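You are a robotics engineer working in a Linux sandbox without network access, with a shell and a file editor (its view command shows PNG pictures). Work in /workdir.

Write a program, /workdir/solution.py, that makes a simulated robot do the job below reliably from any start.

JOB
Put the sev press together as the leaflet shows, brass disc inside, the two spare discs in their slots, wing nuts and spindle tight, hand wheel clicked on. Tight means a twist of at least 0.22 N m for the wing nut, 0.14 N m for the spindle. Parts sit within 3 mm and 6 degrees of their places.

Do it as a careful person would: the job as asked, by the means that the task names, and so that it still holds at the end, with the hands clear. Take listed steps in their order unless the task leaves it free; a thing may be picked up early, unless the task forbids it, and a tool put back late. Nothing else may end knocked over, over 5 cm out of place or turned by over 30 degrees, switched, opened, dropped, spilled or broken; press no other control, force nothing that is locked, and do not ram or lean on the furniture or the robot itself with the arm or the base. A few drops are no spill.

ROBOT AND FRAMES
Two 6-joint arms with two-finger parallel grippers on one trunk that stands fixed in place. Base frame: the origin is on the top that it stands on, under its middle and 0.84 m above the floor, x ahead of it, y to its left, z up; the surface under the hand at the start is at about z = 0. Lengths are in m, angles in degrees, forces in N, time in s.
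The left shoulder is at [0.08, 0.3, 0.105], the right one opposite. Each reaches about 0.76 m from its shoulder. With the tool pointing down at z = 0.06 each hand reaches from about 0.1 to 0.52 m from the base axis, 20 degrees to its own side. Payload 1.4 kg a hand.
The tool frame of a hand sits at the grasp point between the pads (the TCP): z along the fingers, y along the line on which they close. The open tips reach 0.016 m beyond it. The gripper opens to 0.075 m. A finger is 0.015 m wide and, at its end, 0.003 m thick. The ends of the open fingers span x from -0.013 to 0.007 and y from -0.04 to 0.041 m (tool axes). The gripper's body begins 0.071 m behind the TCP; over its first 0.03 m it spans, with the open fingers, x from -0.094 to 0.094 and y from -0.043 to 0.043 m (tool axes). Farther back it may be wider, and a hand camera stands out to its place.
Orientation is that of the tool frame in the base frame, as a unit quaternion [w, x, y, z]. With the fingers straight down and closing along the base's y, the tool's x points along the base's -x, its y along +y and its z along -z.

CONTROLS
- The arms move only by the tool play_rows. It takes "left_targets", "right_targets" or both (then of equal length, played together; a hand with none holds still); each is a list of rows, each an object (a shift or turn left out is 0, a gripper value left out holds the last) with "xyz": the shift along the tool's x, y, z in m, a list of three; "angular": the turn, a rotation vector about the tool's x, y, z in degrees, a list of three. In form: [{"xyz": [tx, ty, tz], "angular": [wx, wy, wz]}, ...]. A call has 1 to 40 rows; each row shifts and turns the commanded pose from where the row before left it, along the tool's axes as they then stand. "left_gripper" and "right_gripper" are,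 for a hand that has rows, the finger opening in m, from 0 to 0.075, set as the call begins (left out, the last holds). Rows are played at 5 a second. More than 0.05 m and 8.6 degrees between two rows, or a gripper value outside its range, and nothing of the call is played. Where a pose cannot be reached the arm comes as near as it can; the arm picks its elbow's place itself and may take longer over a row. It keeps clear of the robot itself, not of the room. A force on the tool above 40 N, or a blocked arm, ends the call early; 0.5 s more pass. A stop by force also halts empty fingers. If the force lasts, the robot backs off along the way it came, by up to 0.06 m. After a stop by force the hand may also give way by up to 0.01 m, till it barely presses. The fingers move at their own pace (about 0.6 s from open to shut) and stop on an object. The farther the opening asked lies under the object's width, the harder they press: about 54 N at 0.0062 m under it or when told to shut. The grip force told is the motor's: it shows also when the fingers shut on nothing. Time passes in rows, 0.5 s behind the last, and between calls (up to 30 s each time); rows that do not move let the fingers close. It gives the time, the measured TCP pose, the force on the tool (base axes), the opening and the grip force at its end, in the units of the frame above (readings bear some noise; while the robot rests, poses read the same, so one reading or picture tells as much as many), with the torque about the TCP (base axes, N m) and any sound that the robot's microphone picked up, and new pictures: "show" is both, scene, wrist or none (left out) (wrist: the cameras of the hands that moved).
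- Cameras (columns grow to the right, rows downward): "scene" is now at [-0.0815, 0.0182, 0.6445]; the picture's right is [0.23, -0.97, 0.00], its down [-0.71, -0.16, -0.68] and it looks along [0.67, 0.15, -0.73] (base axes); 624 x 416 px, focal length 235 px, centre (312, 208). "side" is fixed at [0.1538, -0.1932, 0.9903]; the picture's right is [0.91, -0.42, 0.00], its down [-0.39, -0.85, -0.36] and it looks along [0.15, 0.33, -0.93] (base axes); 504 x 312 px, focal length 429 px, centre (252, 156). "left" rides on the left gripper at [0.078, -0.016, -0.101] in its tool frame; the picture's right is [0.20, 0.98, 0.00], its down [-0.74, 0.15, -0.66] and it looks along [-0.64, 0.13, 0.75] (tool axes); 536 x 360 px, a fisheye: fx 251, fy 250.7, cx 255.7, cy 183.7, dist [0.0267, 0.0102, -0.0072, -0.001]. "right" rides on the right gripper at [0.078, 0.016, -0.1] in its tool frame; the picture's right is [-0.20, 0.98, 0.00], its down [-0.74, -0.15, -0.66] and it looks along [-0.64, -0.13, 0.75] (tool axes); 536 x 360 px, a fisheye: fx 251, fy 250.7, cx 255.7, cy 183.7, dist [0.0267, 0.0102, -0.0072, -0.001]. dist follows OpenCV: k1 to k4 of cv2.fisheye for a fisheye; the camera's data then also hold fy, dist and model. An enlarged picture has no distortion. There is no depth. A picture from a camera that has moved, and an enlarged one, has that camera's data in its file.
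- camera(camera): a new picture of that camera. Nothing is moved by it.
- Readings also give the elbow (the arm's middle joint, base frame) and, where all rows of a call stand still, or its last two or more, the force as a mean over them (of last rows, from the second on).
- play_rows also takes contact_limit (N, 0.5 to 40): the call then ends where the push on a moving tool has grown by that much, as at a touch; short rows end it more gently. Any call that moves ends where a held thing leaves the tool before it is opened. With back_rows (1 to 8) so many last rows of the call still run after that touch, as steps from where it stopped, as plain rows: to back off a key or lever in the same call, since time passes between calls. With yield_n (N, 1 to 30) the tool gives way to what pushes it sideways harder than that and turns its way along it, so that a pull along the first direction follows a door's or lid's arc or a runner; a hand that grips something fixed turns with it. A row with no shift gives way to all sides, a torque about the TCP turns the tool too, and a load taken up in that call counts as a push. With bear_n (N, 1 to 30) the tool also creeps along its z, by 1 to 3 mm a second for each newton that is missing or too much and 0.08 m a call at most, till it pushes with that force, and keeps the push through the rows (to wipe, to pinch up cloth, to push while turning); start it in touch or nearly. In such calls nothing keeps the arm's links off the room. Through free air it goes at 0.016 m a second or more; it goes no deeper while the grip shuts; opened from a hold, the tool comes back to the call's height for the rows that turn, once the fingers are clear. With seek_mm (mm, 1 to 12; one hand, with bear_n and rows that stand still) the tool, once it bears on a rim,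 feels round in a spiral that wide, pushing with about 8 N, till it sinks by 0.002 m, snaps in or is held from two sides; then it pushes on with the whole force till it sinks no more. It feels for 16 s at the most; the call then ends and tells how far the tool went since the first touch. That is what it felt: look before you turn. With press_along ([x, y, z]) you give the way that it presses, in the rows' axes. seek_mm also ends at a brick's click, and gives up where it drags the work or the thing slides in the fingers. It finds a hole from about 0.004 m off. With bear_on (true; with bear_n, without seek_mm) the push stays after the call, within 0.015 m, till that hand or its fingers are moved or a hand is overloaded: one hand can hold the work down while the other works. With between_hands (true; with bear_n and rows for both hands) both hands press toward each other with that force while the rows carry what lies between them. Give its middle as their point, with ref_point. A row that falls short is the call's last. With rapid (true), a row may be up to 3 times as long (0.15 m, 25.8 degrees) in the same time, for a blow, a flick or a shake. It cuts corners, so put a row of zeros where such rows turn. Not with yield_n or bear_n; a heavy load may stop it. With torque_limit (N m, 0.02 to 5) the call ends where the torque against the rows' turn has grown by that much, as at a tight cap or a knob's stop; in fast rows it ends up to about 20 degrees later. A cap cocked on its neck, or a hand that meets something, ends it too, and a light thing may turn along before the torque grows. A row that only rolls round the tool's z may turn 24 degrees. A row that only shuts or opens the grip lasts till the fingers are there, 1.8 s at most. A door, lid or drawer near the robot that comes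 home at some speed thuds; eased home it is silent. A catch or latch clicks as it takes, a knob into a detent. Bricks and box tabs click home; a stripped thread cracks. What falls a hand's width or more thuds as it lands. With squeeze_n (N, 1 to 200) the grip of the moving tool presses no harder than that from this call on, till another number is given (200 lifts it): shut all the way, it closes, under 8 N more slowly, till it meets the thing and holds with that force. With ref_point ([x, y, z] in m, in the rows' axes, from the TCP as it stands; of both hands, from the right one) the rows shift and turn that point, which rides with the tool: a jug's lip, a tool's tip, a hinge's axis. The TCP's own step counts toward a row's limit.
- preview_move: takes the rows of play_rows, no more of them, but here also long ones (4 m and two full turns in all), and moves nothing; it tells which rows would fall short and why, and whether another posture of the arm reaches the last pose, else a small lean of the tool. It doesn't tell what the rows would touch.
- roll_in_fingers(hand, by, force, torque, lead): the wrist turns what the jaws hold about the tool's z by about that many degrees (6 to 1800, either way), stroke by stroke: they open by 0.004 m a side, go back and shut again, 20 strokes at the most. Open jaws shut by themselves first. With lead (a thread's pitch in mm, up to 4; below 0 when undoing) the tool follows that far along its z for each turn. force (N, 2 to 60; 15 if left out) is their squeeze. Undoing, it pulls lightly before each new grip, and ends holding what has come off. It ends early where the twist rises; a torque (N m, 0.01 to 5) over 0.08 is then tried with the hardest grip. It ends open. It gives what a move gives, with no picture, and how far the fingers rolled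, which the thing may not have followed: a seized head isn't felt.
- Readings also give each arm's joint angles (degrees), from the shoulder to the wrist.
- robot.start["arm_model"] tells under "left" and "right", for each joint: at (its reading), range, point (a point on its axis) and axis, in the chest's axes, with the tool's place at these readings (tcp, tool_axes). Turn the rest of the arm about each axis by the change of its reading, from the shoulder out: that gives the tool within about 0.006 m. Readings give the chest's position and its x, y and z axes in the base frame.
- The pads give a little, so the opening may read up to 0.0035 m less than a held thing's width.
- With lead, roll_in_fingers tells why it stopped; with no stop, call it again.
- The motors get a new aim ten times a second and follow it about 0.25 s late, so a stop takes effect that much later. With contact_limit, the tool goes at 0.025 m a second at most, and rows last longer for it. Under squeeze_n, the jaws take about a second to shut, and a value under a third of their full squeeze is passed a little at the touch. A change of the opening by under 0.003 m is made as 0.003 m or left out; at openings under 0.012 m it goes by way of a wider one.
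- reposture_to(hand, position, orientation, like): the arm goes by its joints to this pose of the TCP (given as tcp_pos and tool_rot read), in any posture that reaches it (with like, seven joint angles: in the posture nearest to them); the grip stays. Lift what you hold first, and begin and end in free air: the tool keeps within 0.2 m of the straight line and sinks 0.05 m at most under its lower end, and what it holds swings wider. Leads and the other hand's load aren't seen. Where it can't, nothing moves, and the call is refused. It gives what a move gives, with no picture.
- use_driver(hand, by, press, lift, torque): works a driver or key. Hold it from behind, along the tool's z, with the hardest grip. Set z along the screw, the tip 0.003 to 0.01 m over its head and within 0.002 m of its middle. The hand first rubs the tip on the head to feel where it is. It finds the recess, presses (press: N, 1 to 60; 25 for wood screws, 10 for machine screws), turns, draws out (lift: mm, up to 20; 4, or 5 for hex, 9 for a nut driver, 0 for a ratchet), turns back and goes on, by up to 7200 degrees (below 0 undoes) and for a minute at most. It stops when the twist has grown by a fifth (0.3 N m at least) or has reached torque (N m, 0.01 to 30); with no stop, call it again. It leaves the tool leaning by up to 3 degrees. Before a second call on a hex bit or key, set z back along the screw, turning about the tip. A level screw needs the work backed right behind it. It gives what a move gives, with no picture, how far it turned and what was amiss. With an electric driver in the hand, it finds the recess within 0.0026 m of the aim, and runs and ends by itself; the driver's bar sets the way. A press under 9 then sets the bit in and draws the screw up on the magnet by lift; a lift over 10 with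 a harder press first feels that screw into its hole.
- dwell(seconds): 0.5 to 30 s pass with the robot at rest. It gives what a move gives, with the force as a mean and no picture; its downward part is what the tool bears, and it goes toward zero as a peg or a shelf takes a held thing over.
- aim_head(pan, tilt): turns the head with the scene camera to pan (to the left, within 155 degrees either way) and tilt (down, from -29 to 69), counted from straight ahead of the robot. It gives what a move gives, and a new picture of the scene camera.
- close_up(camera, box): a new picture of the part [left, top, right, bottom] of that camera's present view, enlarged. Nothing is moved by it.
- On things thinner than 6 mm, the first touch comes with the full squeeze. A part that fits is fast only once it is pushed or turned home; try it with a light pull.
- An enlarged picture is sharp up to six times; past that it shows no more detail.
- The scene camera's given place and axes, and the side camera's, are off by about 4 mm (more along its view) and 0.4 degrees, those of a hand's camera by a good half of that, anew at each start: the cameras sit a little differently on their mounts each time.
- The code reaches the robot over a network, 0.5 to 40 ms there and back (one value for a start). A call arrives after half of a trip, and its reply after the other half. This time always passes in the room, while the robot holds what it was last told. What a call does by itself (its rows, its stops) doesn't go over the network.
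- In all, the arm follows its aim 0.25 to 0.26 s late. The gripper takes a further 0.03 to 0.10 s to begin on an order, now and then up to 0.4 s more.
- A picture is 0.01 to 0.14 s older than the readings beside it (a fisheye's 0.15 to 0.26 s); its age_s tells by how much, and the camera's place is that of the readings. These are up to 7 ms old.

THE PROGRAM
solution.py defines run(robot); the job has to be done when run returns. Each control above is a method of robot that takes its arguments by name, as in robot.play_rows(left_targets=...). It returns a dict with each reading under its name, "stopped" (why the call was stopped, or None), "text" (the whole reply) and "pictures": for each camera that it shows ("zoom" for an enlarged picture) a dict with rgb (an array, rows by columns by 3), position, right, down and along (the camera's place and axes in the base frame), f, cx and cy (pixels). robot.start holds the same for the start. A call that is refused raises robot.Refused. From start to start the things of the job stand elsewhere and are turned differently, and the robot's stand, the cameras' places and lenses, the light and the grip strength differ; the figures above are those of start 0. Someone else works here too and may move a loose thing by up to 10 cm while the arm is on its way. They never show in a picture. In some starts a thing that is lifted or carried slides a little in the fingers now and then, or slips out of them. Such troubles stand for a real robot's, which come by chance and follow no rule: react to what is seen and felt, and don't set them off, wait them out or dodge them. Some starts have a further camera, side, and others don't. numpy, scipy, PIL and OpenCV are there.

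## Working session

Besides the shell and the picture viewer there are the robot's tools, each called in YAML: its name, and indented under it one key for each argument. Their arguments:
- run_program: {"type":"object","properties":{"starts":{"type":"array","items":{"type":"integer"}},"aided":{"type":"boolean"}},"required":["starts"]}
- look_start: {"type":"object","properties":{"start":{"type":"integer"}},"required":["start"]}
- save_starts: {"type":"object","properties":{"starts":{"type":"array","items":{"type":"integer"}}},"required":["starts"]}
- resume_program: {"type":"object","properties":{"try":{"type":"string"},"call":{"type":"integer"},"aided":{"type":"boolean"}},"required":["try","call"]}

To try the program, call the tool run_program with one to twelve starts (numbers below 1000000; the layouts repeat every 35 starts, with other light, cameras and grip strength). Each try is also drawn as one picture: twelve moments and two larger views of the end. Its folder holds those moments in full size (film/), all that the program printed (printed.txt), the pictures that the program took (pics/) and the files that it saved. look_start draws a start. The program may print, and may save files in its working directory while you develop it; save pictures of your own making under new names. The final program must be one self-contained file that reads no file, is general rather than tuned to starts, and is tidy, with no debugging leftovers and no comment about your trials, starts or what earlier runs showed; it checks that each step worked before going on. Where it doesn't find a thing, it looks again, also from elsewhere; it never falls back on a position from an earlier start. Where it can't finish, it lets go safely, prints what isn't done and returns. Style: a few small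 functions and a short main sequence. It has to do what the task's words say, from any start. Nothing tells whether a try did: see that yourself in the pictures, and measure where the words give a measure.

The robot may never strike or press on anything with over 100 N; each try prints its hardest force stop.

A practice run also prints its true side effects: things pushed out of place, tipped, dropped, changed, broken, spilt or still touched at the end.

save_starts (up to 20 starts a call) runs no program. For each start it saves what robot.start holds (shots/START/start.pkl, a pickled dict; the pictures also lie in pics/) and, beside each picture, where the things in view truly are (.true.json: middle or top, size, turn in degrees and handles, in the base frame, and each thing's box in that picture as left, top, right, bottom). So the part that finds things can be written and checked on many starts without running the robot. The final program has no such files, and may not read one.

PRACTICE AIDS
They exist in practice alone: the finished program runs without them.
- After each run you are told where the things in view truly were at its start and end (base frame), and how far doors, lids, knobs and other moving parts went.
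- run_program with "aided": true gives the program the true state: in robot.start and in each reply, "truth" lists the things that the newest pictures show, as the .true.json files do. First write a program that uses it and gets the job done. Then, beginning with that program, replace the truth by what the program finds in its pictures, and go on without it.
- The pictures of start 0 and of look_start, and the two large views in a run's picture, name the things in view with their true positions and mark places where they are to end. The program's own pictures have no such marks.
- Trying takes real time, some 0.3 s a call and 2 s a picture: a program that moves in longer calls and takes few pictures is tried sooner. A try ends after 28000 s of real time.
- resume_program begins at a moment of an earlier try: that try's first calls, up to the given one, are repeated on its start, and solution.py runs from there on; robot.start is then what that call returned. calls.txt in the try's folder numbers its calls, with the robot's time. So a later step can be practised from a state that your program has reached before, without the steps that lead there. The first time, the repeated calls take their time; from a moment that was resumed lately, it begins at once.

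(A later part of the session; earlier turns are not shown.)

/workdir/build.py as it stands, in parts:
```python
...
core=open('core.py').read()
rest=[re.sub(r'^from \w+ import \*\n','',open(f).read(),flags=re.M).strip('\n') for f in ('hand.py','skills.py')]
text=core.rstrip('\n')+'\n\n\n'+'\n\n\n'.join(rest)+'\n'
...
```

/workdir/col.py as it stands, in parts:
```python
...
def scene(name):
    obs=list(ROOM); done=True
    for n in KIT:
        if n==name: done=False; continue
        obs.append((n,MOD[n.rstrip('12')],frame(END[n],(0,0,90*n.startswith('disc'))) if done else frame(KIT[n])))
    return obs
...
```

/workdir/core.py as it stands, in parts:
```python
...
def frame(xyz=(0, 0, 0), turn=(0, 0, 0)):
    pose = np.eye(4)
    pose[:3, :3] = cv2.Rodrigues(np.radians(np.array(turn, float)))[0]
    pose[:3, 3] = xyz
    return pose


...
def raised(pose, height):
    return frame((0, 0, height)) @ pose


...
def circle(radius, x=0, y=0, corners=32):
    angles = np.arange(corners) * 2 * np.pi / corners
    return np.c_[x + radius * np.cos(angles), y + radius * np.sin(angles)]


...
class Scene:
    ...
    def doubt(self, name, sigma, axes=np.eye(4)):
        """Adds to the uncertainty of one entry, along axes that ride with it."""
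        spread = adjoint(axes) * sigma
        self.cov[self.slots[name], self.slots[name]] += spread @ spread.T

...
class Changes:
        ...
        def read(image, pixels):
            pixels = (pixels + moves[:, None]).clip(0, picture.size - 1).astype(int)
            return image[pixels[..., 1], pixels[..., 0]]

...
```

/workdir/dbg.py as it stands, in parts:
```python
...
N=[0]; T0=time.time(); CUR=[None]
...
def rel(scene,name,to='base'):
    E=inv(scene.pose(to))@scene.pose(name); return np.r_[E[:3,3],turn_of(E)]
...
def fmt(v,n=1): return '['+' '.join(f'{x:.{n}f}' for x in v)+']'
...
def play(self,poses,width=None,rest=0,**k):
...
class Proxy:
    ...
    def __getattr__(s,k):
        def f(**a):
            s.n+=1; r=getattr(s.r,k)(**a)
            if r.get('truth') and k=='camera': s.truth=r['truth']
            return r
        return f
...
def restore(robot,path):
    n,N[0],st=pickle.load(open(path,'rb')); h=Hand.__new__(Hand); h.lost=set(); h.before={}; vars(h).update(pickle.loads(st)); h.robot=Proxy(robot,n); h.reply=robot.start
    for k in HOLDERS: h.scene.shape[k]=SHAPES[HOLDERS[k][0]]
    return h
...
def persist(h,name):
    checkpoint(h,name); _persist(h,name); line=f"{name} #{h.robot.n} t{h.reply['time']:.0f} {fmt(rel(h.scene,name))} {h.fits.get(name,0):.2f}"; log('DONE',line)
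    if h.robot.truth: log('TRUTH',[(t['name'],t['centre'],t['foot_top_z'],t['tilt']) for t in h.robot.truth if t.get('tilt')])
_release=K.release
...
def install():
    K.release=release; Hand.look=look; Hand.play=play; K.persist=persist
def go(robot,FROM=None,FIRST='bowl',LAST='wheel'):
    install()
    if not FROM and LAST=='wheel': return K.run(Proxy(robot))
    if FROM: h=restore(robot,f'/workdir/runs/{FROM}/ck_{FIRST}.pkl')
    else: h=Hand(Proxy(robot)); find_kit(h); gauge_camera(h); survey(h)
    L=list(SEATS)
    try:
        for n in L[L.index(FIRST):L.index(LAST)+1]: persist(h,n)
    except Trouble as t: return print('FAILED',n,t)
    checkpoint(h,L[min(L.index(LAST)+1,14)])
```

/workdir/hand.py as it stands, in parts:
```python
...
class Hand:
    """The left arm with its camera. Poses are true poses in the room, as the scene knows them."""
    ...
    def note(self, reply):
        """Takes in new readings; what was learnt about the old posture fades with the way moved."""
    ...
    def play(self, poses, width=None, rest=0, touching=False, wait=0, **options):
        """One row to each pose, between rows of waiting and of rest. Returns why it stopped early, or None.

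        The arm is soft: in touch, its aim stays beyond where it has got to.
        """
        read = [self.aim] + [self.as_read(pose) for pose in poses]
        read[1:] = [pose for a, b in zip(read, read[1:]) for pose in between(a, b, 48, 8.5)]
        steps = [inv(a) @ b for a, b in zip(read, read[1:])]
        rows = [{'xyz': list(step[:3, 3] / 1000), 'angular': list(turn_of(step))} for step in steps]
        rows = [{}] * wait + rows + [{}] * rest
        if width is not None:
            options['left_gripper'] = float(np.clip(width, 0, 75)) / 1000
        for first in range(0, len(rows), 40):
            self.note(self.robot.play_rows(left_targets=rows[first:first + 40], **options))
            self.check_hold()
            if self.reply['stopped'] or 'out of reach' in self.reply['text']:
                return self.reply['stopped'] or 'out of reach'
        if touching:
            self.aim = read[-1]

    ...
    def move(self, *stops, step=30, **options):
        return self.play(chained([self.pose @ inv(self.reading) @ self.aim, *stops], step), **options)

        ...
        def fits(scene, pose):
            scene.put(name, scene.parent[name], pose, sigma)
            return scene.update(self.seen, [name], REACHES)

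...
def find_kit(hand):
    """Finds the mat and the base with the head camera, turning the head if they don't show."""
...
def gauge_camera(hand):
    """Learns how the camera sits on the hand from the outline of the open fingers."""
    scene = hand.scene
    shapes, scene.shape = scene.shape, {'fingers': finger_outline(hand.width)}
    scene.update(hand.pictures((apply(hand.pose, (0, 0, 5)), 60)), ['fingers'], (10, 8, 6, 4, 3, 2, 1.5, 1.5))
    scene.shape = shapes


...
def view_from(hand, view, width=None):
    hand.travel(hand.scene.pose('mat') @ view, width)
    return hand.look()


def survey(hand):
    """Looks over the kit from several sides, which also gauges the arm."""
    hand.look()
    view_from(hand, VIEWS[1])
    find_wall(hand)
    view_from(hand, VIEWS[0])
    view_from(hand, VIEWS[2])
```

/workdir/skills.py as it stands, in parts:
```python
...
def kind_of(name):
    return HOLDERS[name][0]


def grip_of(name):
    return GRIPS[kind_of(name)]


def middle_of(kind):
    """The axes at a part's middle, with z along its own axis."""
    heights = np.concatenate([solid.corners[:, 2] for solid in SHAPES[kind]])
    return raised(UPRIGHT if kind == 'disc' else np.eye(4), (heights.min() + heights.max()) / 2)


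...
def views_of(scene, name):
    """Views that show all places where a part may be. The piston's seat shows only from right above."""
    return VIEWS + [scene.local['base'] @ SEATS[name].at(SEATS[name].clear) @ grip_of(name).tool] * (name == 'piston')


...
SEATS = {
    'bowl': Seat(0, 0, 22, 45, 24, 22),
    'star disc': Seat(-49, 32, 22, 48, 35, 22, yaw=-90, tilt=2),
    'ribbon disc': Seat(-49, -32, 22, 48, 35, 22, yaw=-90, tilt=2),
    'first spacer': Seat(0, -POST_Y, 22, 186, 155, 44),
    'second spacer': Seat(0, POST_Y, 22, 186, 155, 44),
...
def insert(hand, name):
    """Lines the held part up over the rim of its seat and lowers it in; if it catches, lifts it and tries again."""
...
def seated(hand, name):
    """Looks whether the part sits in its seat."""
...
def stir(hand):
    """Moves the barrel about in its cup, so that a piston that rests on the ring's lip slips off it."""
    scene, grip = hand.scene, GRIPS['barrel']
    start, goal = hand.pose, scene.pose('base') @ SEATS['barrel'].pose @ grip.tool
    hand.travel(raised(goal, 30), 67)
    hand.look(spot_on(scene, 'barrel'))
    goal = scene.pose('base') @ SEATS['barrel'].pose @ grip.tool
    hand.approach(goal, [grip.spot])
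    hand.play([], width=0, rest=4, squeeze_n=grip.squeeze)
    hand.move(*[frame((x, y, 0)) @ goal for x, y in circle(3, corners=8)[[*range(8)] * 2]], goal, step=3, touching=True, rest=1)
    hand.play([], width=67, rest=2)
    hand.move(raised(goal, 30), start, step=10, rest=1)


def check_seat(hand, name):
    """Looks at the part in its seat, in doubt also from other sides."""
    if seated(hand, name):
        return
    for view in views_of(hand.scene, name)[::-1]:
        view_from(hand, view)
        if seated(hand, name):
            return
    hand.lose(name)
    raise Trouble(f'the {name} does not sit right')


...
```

run_program:
  starts: [27]
  aided: true

```text
start 27: the program ran to its end; ended at 1180 s after 955 calls; force stops 0; side effects: none; picture: runs/033_start27/film.png
truly, at the start (base frame, m): press base middle [0.366, 0.081, 0.092], turned -90.0 degrees; catch bowl middle [0.253, 0.376, 0.021], turned -90.0 degrees; black spacer middle [0.338, 0.381, 0.033], turned -90.0 degrees; black spacer middle [0.338, 0.326, 0.033], turned -90.0 degrees; disc cradle middle [0.488, 0.317, 0.026], turned -90.0 degrees; brass sev disc middle [0.41, 0.387, 0.018], turned -90.0 degrees; steel star disc middle [0.416, 0.217, 0.033], turned -180.0 degrees; copper ribbon disc middle [0.416, 0.257, 0.033], turned -180.0 degrees; red sealing ring middle [0.41, 0.317, 0.018], turned -90.0 degrees; brass barrel middle [0.254, 0.276, 0.043], turned -90.0 degrees; piston middle [0.247, 0.199, 0.035], turned -90.0 degrees; top bridge middle [0.489, 0.087, 0.025], turned -90.0 degrees; wing nut middle [0.247, 0.056, 0.018], turned 0.0 degrees; wing nut middle [0.248, 0.006, 0.018], turned 0.0 degrees; spindle middle [0.339, 0.266, 0.039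], turned -90.0 degrees; black hand wheel middle [0.247, 0.123, 0.02], turned -90.0 degrees
truly, at the end (base frame, m): press base middle [0.366, 0.08, 0.092], turned -90.0 degrees; catch bowl middle [0.374, 0.08, 0.035], turned 126.0 degrees; black spacer middle [0.374, 0.142, 0.047], turned -130.0 degrees; black spacer middle [0.374, 0.018, 0.047], turned -121.0 degrees; disc cradle middle [0.374, 0.081, 0.081], turned -90.0 degrees; brass sev disc middle [0.374, 0.081, 0.079], turned 100.0 degrees; steel star disc middle [0.326, 0.111, 0.048], turned 90.0 degrees; copper ribbon disc middle [0.325, 0.048, 0.048], turned 90.0 degrees; red sealing ring middle [0.375, 0.081, 0.083], turned 178.0 degrees; brass barrel middle [0.374, 0.081, 0.119], turned -130.0 degrees; piston middle [0.375, 0.081, 0.108], turned -130.0 degrees; top bridge middle [0.374, 0.08, 0.164], turned -90.0 degrees; wing nut middle [0.374, 0.142, 0.173], turned -28.0 degrees; wing nut middle [0.374, 0.018, 0.173], turned -37.0 degrees; spindle middle [0.374, 0.08, 0.173], turned -90.0 degrees; black hand wheel middle [0.374, 0.08, 0.203], turned -135.0 degrees
The press is put together.
```

```bash
cd /workdir && cat solution.py && grep -n "=====\|DONE" runs/033_start27/trace.txt | cut -c1-120 && sed -n '/===== piston/,/DONE piston/p' runs/033_start27/trace.txt | cut -c1-200 | tail -22
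```

```text
import sys; sys.path.insert(0,'/workdir')
def run(robot):
    import dbg; dbg.go(robot)
4:===== bowl 9 real 14
39:DONE bowl #52 t44 [0.5 -0.1 21.7 -0.3 -0.1 0.3] 0.85
41:===== star disc 52 real 90
75:DONE star disc #93 t79 [-49.5 33.1 22.1 -1.9 0.1 -89.0] 0.73
77:===== ribbon disc 93 real 176
105:DONE ribbon disc #128 t109 [-49.5 -30.9 22.1 -1.7 0.0 -89.0] 0.67
107:===== first spacer 128 real 246
143:DONE first spacer #171 t151 [-0.4 -62.2 22.0 -0.2 -0.2 0.0] 0.80
145:===== second spacer 171 real 351
173:DONE second spacer #206 t183 [-0.1 61.5 21.6 -0.2 -0.6 -0.3] 0.80
175:===== cradle 206 real 430
205:DONE cradle #243 t218 [0.7 0.4 71.9 0.1 0.2 -0.1] 0.81
207:===== brass disc 243 real 517
241:DONE brass disc #284 t255 [0.3 0.2 77.6 0.0 -0.3 -0.1] 0.61
243:===== ring 284 real 629
276:DONE ring #324 t290 [-1.3 -0.0 79.8 0.6 1.8 0.1] 0.51
278:===== barrel 324 real 719
308:DONE barrel #361 t322 [0.5 0.1 84.3 -0.1 -0.2 0.2] 0.88
310:===== piston 361 real 800
334:===== rel_piston 391 real 853
339:DONE piston #396 t351 [0.3 0.3 80.6 -0.6 0.5 0.0] 0.96
341:===== bridge 396 real 864
378:DONE bridge #440 t392 [0.8 -0.6 154.8 -0.0 -0.5 0.2] 0.79
380:===== first nut 440 real 976
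509:DONE first nut #600 t648 [-0.0 62.1 163.3 -0.1 -0.0 -28.2] 0.72
511:===== second nut 600 real 1923
635:DONE second nut #755 t897 [0.0 -62.0 163.4 -0.1 0.0 -36.8] 0.73
637:===== spindle 755 real 2823
759:DONE spindle #908 t1136 [0.0 -0.0 143.7 0.1 0.1 -9.3] 0.68
761:===== wheel 908 real 3689
799:DONE wheel #953 t1177 [0.2 -0.2 191.2 -0.1 -0.0 -0.1] 0.65
#371 t330 approach n1 tool [-130.8 118.2 66.5 -0.3 153.8 0.3] miss [-0.2 0.2 0.4] w29.7/0 F[0.8 -1.3 0.1] Tz0.04   
#372 t331 approach n1 tool [-130.7 117.5 64.7 0.1 153.8 0.0] miss [-0.1 -0.6 -0.2] w29.7/0 F[0.8 -1.8 0.4] Tz-0.06   
#373 t331 approach n1 tool [-130.1 118.3 63.8 -0.1 153.7 0.2] miss [0.5 0.2 -0.4] w29.7/0 F[-1.1 0.1 1.4] Tz-0.03   
#374 t333 grasp n0 tool [-130.0 118.6 63.1 0.1 153.9 0.2] miss  w13.0/29 F[0.6 -0.4 -0.3] Tz-0.01   
   look 72 grasp piston fit 0.77 base 0.69 at [-126.2 118.2 7.7 -0.0 -0.0 39.8] inhand [0.2 0.1 -0.9 0.1 0.2 -0.1]
#377 t335 bring n4 piston [-128.3 119.7 48.7 0.7 0.5 40.0] miss [-1.2 1.1 -4.0] w13.0/28 F[0.0 -0.2 -2.2] Tz0.0   
#378 t339 travel n12 piston [-1.5 -0.1 169.2 0.0 -0.2 0.3] miss [-1.8 -0.1 2.2] w13.0/29 F[-1.7 0.3 -2.0] Tz0.06   
   look 73 bring piston fit 0.85 base 0.71 at [-2.5 -0.3 169.4 0.3 -0.3 0.4] inhand [0.2 0.1 -1.0 0.1 0.3 -0.2]
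#382 t340 approach n1 piston [-1.1 -0.1 168.3 0.3 -0.3 0.4] miss [-0.8 -0.1 2.7] w13.0/28 F[-1.0 -1.2 -0.7] Tz0.0   
#383 t341 approach n1 piston [-0.1 0.2 163.6 0.5 -0.1 0.4] miss [0.2 0.0 -1.5] w13.0/28 F[0.2 0.0 -0.6] Tz0.02   
#384 t342 insert n1 piston [1.0 0.6 158.9 0.1 0.1 0.1] miss [1.1 0.5 -2.1] w13.0/28 F[1.0 -0.9 -0.2] Tz0.0   
   look 74 insert piston fit 0.85 base 0.75 at [0.8 0.7 158.9 0.2 0.2 0.0] inhand [0.2 0.2 -1.0 0.1 0.3 -0.2]
#388 t343 approach n1 piston [0.6 0.1 157.7 0.2 0.1 -0.1] miss [0.4 0.0 1.1] w13.0/29 F[1.8 -0.3 0.2] Tz-0.03   
#389 t344 approach n1 piston [-0.0 0.3 154.8 0.2 0.2 0.0] miss [0.0 0.3 -1.3] w13.0/28 F[1.7 -1.1 0.2] Tz-0.02   
#390 t346 press_in n7 piston [0.8 -0.3 141.6 0.2 0.2 -0.1] miss [0.7 -0.6 -1.2] w13.0/28 F[1.6 -0.8 -0.3] Tz0.01   
#391 t348 insert n6 piston [0.2 0.1 96.2 0.0 0.2 -0.3] miss [0.4 0.1 0.2] w13.0/29 F[0.8 -0.1 -1.4] Tz-0.01   
===== rel_piston 391 real 853
#392 t348 release n1 piston [0.2 0.1 96.2 0.0 0.2 -0.3] miss [0.0 0.0 0.0] w13.0/28 F[0.9 -0.4 0.3] Tz0.01   
#393 t350 release n0 tool [-2.5 1.1 153.5 53.7 145.1 -12.7] miss  w21.9/0 F[0.1 -0.3 0.2] Tz-0.01   
#394 t351 release n4 tool [-1.0 0.4 180.8 53.5 144.2 -13.2] miss [1.5 -0.8 2.3] w21.9/0 F[-0.5 0.3 -1.0] Tz0.03   
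   look 75 check_seat piston fit 0.96 base 0.76 at [0.3 0.3 80.6 -0.6 0.5 0.0] 
DONE piston #396 t351 [0.3 0.3 80.6 -0.6 0.5 0.0] 0.96
```

```bash
cd /workdir && ps aux --sort=-%cpu | head -6 | cut -c1-160; uptime; grep "=====" runs/028_start6/trace.txt | tr '\n' ';'; tail -3 runs/033_start27/calls.txt | cut -c1-200
```

```text
USER       PID %CPU %MEM    VSZ   RSS TTY      STAT START   TIME COMMAND
root         1  0.3  0.3  65988 13960 ?        S<Ll 01:42   2:42 /process_api --firecracker-init --addr 0.0.0.0:2024 --max-ws-buffer-size 32768 --block-local-co
root      9272  0.0  0.0      0     0 ?        I    14:40   0:00 [kworker/1:1-virtio_vsock]
root        15  0.0  0.0      0     0 ?        I    01:42   0:04 [rcu_preempt]
root      7996  0.0  0.0      0     0 ?        I    10:50   0:01 [kworker/0:1-virtio_vsock]
 16:13:57 up 14:30,  0 users,  load average: 0.00, 0.00, 0.00
===== bowl 9 real 13;===== star disc 48 real 59;===== ribbon disc 97 real 126;===== first spacer 134 real 168;===== second spacer 172 real 219;===== cradle 210 real 273;===== brass disc 248 real 325;===== ring 286 real 371;===== barrel 327 real 413;===== piston 367 real 458;===== bridge 402 real 501;===== first nut 438 real 551;===== second nut 581 real 1080;===== spindle 726 real 1633;===== wheel 875 real 2205;953 1177.5 s close_up
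954 1180.1 s play_rows
955 1180.1 s camera
```

```bash
cd /workdir && cat > pist.py <<'E'
import dbg
from dbg import *
def tr(h):
    h.robot.camera(camera='left'); T={t['name']:t for t in h.robot.truth or []}
    return [(n,T[n]['centre'],T[n]['tilt']) for n in ('piston',) if n in T]
def go(robot,off):
    install(); h=restore(robot,'/workdir/runs/033_start27/ck_rel_piston.pkl'); CUR[0]='piston'; S=h.scene
    h.move(frame((*off,0))@h.pose,touching=True,rest=2); print('held',fmt(rel(S,'piston')))
    dbg._release(h,'base'); print(seated(h,'piston'),fmt(rel(S,'piston')),round(h.fits['piston'],2),tr(h))
    stir(h); print(seated(h,'piston'),fmt(rel(S,'piston')),round(h.fits['piston'],2),tr(h),fmt(rel(S,'base','mat')))
E
cat > solution.py <<'E'
import sys; sys.path.insert(0,'/workdir')
def run(robot):
    import pist; pist.go(robot,(-3,0))
E
```

```text
(no output)
```

resume_program:
  try: "033_start27"
  call: 391
  aided: true

```text
start 27: the program ran to its end; ended at 368 s after 22 calls; force stops 0; side effects: none; picture: runs/034_start27/film.png
truly, at the start (base frame, m): press base middle [0.366, 0.081, 0.092], turned -90.0 degrees; catch bowl middle [0.253, 0.376, 0.021], turned -90.0 degrees; black spacer middle [0.338, 0.381, 0.033], turned -90.0 degrees; black spacer middle [0.338, 0.326, 0.033], turned -90.0 degrees; disc cradle middle [0.488, 0.317, 0.026], turned -90.0 degrees; brass sev disc middle [0.41, 0.387, 0.018], turned -90.0 degrees; steel star disc middle [0.416, 0.217, 0.033], turned -180.0 degrees; copper ribbon disc middle [0.416, 0.257, 0.033], turned -180.0 degrees; red sealing ring middle [0.41, 0.317, 0.018], turned -90.0 degrees; brass barrel middle [0.254, 0.276, 0.043], turned -90.0 degrees; piston middle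 [0.247, 0.199, 0.035], turned -90.0 degrees; top bridge middle [0.489, 0.087, 0.025], turned -90.0 degrees; wing nut middle [0.247, 0.056, 0.018], turned 0.0 degrees; wing nut middle [0.248, 0.006, 0.018], turned 0.0 degrees; spindle middle [0.339, 0.266, 0.039], turned -90.0 degrees; black hand wheel middle [0.247, 0.123, 0.02], turned -90.0 degrees
truly, at the end (base frame, m): press base middle [0.366, 0.081, 0.092], turned -90.0 degrees; catch bowl middle [0.375, 0.081, 0.035], turned 126.0 degrees; black spacer middle [0.374, 0.143, 0.047], turned -130.0 degrees; black spacer middle [0.375, 0.019, 0.047], turned -120.0 degrees; disc cradle middle [0.375, 0.082, 0.081], turned -90.0 degrees; brass sev disc middle [0.375, 0.082, 0.079], turned 100.0 degrees; steel star disc middle [0.326, 0.111, 0.047], turned 90.0 degrees; copper ribbon disc middle [0.326, 0.047, 0.048], turned 90.0 degrees; red sealing ring middle [0.375, 0.082, 0.083], turned 178.0 degrees; brass barrel middle [0.374, 0.082, 0.119], turned -130.0 degrees; piston middle [0.375, 0.081, 0.108], turned -131.0 degrees; top bridge middle [0.489, 0.087, 0.025], turned -90.0 degrees; wing nut middle [0.247, 0.056, 0.018], turned 0.0 degrees; wing nut middle [0.248, 0.006, 0.018], turned 0.0 degrees; spindle middle [0.339, 0.266, 0.039], turned -90.0 degrees; black hand wheel middle [0.247, 0.123, 0.02], turned -90.0 degrees
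held [-1.5 -0.6 97.0 -0.1 0.0 -0.6]
True [0.1 0.1 80.6 -0.2 0.0 0.0] 0.95 [('piston', [0.375, 0.081, 0.108], 0)]
True [0.1 0.1 80.6 -0.1 0.1 -0.0] 0.87 [('piston', [0.375, 0.081, 0.108], 0)] [-0.5 0.1 -0.0 -0.0 0.0 0.1]
```

```bash
cd /workdir && sed -i 's/(-3,0)/(2,3.5)/' solution.py
```

```text
(no output)
```

resume_program:
  try: "033_start27"
  call: 391
  aided: true

```text
start 27: the program ran to its end; ended at 370 s after 24 calls; force stops 0; side effects: none; picture: runs/035_start27/film.png
truly, at the start (base frame, m): press base middle [0.366, 0.081, 0.092], turned -90.0 degrees; catch bowl middle [0.253, 0.376, 0.021], turned -90.0 degrees; black spacer middle [0.338, 0.381, 0.033], turned -90.0 degrees; black spacer middle [0.338, 0.326, 0.033], turned -90.0 degrees; disc cradle middle [0.488, 0.317, 0.026], turned -90.0 degrees; brass sev disc middle [0.41, 0.387, 0.018], turned -90.0 degrees; steel star disc middle [0.416, 0.217, 0.033], turned -180.0 degrees; copper ribbon disc middle [0.416, 0.257, 0.033], turned -180.0 degrees; red sealing ring middle [0.41, 0.317, 0.018], turned -90.0 degrees; brass barrel middle [0.254, 0.276, 0.043], turned -90.0 degrees; piston middle [0.247, 0.199, 0.035], turned -90.0 degrees; top bridge middle [0.489, 0.087, 0.025], turned -90.0 degrees; wing nut middle [0.247, 0.056, 0.018], turned 0.0 degrees; wing nut middle [0.248, 0.006, 0.018], turned 0.0 degrees; spindle middle [0.339, 0.266, 0.039], turned -90.0 degrees; black hand wheel middle [0.247, 0.123, 0.02], turned -90.0 degrees
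truly, at the end (base frame, m): press base middle [0.366, 0.081, 0.092], turned -90.0 degrees; catch bowl middle [0.375, 0.081, 0.035], turned 126.0 degrees; black spacer middle [0.374, 0.143, 0.047], turned -130.0 degrees; black spacer middle [0.375, 0.019, 0.047], turned -120.0 degrees; disc cradle middle [0.375, 0.082, 0.081], turned -90.0 degrees; steel star disc middle [0.326, 0.111, 0.047], turned 90.0 degrees; copper ribbon disc middle [0.326, 0.047, 0.048], turned 90.0 degrees; red sealing ring middle [0.376, 0.082, 0.083], turned 178.0 degrees; brass barrel middle [0.375, 0.082, 0.119], turned -130.0 degrees; piston middle [0.376, 0.081, 0.108], turned -131.0 degrees; top bridge middle [0.489, 0.087, 0.025], turned -90.0 degrees; wing nut middle [0.247, 0.056, 0.018], turned 0.0 degrees; wing nut middle [0.248, 0.006, 0.018], turned 0.0 degrees; spindle middle [0.339, 0.266, 0.039], turned -90.0 degrees; black hand wheel middle [0.247, 0.123, 0.02], turned -90.0 degrees; steel raisin bowl middle [0.26, -0.345, 0.02], turned -90.0 degrees
held [1.2 1.5 96.4 -0.0 0.1 -0.3]
True [0.3 0.0 80.7 -0.2 0.5 -0.0] 0.91 [('piston', [0.376, 0.081, 0.108], 0)]
True [0.3 -0.0 80.7 -0.1 0.4 -0.0] 0.91 [('piston', [0.376, 0.081, 0.108], 0)] [-0.5 0.1 -0.0 -0.0 0.0 0.0]
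```

```bash
cd /workdir && sed -n '440,456p' runs/030_start27/calls.txt | cut -c1-100 | tr '\n' ';' && cat runs/030_start27/printed.txt | head; cat >> pist.py <<'E'
def go2(robot):
    install(); h=restore(robot,'/workdir/runs/033_start27/ck_rel_piston.pkl'); CUR[0]='piston'; S=h.scene
    h.held=None; S.put('piston','base',SEATS['piston'].pose,STANDING); h.note(robot.dwell(seconds=0.5)); S.doubt('base',(1,1,0,0,0,.5))
    for k in range(3):
        view_from(h,views_of(S,'piston')[-1]); print(seated(h,'piston'),fmt(rel(S,'piston')),round(h.fits['piston'],2),tr(h))
        if k<2: stir(h)
E
sed -i 's/pist.go(robot,(2,3.5))/pist.go2(robot)/' solution.py
```

```text
440 388.9 s play_rows;441 389.6 s play_rows;442 390.3 s play_rows;443 391.1 s play_rows;444 393.0 s play_rows;445 395.0 s play_rows;446 395.7 s play_rows;447 396.8 s play_rows;448 398.4 s play_rows;449 398.4 s camera;450 398.4 s close_up;451 401.1 s play_rows;452 401.1 s camera;453 401.3 s camera;454 401.3 s close_up;455 403.2 s play_rows;456 403.2 s camera;piston: the piston does not sit right
piston: no room to take the piston
piston: no room to take the piston
piston: no room to take the piston
Stopped: no room to take the piston.
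Not done: piston, bridge, first nut, second nut, spindle, wheel
```

resume_program:
  try: "030_start27"
  call: 451
  aided: true

```text
start 27: the program ran to its end; ended at 441 s after 42 calls; force stops 0; side effects: none; picture: runs/036_start27/film.png
truly, at the start (base frame, m): press base middle [0.366, 0.081, 0.092], turned -90.0 degrees; catch bowl middle [0.253, 0.376, 0.021], turned -90.0 degrees; black spacer middle [0.338, 0.381, 0.033], turned -90.0 degrees; black spacer middle [0.338, 0.326, 0.033], turned -90.0 degrees; disc cradle middle [0.488, 0.317, 0.026], turned -90.0 degrees; brass sev disc middle [0.41, 0.387, 0.018], turned -90.0 degrees; steel star disc middle [0.416, 0.217, 0.033], turned -180.0 degrees; copper ribbon disc middle [0.416, 0.257, 0.033], turned -180.0 degrees; red sealing ring middle [0.41, 0.317, 0.018], turned -90.0 degrees; brass barrel middle [0.254, 0.276, 0.043], turned -90.0 degrees; piston middle [0.247, 0.199, 0.035], turned -90.0 degrees; top bridge middle [0.489, 0.087, 0.025], turned -90.0 degrees; wing nut middle [0.247, 0.056, 0.018], turned 0.0 degrees; wing nut middle [0.248, 0.006, 0.018], turned 0.0 degrees; spindle middle [0.339, 0.266, 0.039], turned -90.0 degrees; black hand wheel middle [0.247, 0.123, 0.02], turned -90.0 degrees
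truly, at the end (base frame, m): press base middle [0.367, 0.081, 0.092], turned -90.0 degrees; catch bowl middle [0.374, 0.082, 0.035], turned 130.0 degrees; black spacer middle [0.375, 0.143, 0.047], turned -131.0 degrees; black spacer middle [0.375, 0.019, 0.047], turned -120.0 degrees; disc cradle middle [0.375, 0.082, 0.081], turned -90.0 degrees; brass sev disc middle [0.375, 0.081, 0.079], turned 100.0 degrees; steel star disc middle [0.326, 0.115, 0.048], turned -90.0 degrees; copper ribbon disc middle [0.326, 0.047, 0.048], turned 90.0 degrees; red sealing ring middle [0.376, 0.082, 0.083], turned 178.0 degrees; brass barrel middle [0.374, 0.082, 0.119], turned -128.0 degrees; piston middle [0.376, 0.082, 0.108], turned -129.0 degrees; top bridge middle [0.489, 0.087, 0.025], turned -90.0 degrees; wing nut middle [0.248, 0.056, 0.018], turned 0.0 degrees; wing nut middle [0.248, 0.006, 0.018], turned 0.0 degrees; spindle middle [0.339, 0.266, 0.039], turned -90.0 degrees; black hand wheel middle [0.247, 0.123, 0.02], turned -90.0 degrees
False [-0.2 -0.1 80.6 0.1 -0.3 0.0] 0.17 [('piston', [0.377, 0.082, 0.109], 5)]
False [0.3 0.7 80.6 -1.4 0.7 -0.1] 0.27 [('piston', [0.377, 0.082, 0.109], 4)]
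True [0.3 0.4 80.5 -0.6 1.1 0.1] 0.68 [('piston', [0.376, 0.082, 0.108], 0)]
```

```bash
cd /workdir && python - <<'E'
s=open('skills.py').read()
def rep(a,b,n=1):
    global s
    assert s.count(a)>=1,a
    assert n==0 or s.count(a)==n,(a,s.count(a))
    s=s.replace(a,b)
rep("circle(3, corners=8)","circle(4.5, corners=8)")
rep('''    """Looks at the part in its seat, in doubt also from other sides."""
    if seated(hand, name):
        return
''','''    """Looks at the part in its seat, in doubt also from other sides."""
    for stirs_left in reversed(range(4 if name == 'piston' else 1)):
        if seated(hand, name):
            return
        if stirs_left:
            stir(hand)
''')
rep("""    for view in views_of(hand.scene, name)[::-1]:
        view_from(hand, view)""","""    for view in views_of(hand.scene, name):
        view_from(hand, view)""")
open('skills.py','w').write(s)
E
cat > drops2.py <<'E'
# practice only: let parts go on the way, and let the program recover
import dbg
from dbg import *
class Dropper(Proxy):
    armed=None
    def play_rows(s,**a):
        f=Proxy.__getattr__(s,'play_rows'); who=[sys._getframe(k).f_code.co_name for k in range(1,6)]
        if not(s.armed and 'bring' in who and 'travel' in who): return f(**a)
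        h,R=s.armed; s.armed=None; rows=a['left_targets']; k=int(R.integers(1,len(rows)))
        f(left_targets=rows[:k]); f(left_targets=rows[k:k+1]+[{}]*2,left_gripper=min(h.width+12,75)/1000)
        r=dict(f(left_targets=[{}]*3,left_gripper=0.0)); r['stopped']='the held thing left the tool'; print(f'DROP {h.held} row {k}/{len(rows)}'); return r
_find=K.find_lost; _grasp=K.grasp; _twist=K.twist
def find_lost(h,name):
    t=time.process_time()
    try: _find(h,name)
    finally: P=h.scene.local[name]; print(f' found {fmt((P@middle_of(kind_of(name)))[:3,3],0)} tilt {np.degrees(np.arccos((P@middle_of(kind_of(name)))[2,2])):.0f} #{h.robot.n} L{N[0]} {time.process_time()-t:.0f}s')
def grasp(h,name,g,same,seat=None):
    if g is not grip_of(name): print(f" spare lean {np.degrees(np.arctan2(*((inv(g.axes)@g.tool)[[0,2],2]*(1,-1)))):.0f} w{g.width}",seat and seat.release)
    _grasp(h,name,g,same,seat)
class Enough(Exception): pass
def twist(h,name,*a):
    twist.n[name]=twist.n.get(name,0)+1
    if twist.n[name]>2: _twist(h,name,*a); h.play([],width=46,rest=3); h.move(raised(h.pose,30)); raise Enough
    return _twist(h,name,*a)
twist.n={}
def go(robot,plan,FROM=None,FIRST='bowl'):
    install(); K.find_lost=find_lost; K.grasp=grasp; K.twist=twist
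    seed=int(os.getcwd().split('start')[-1]); R=np.random.default_rng(seed); names=plan(seed) if callable(plan) else plan
    if FROM: h=restore(robot,f'/workdir/runs/{FROM}/ck_{FIRST}.pkl'); h.robot=Dropper(robot,h.robot.n)
    else: h=Hand(Dropper(robot)); find_kit(h); gauge_camera(h); survey(h)
    L=list(SEATS)
    for name in L[L.index(FIRST):max(map(L.index,names))+1]:
        if name in L[:3] and name not in names: continue
        h.robot.armed=(h,R) if name in names else None
        try: persist(h,name); name in names and print('OK',name)
        except Enough: name in names and print('OK',name)
        except Trouble as t:
            print('FAILED',name)
            if name not in L[:3] or h.held: return
E
cat > solution.py <<'E'
import sys; sys.path.insert(0,'/workdir')
P={0:['bowl','first spacer'],1:['first spacer','second spacer','cradle'],2:['second spacer','brass disc','ring'],3:['brass disc','ring','barrel'],4:['ring','barrel','piston'],5:['barrel','piston','bridge'],
6:['cradle','piston','first nut'],7:['bridge','second nut','spindle'],8:['bowl','first nut','spindle'],9:['star disc','cradle','brass disc']}
def run(robot):
    import drops2; drops2.go(robot,lambda s:P[s%10])
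E
python -c "import drops2"; rm -rf runs/00* runs/01[0-6]*/ov
```

```text
(no output)
```

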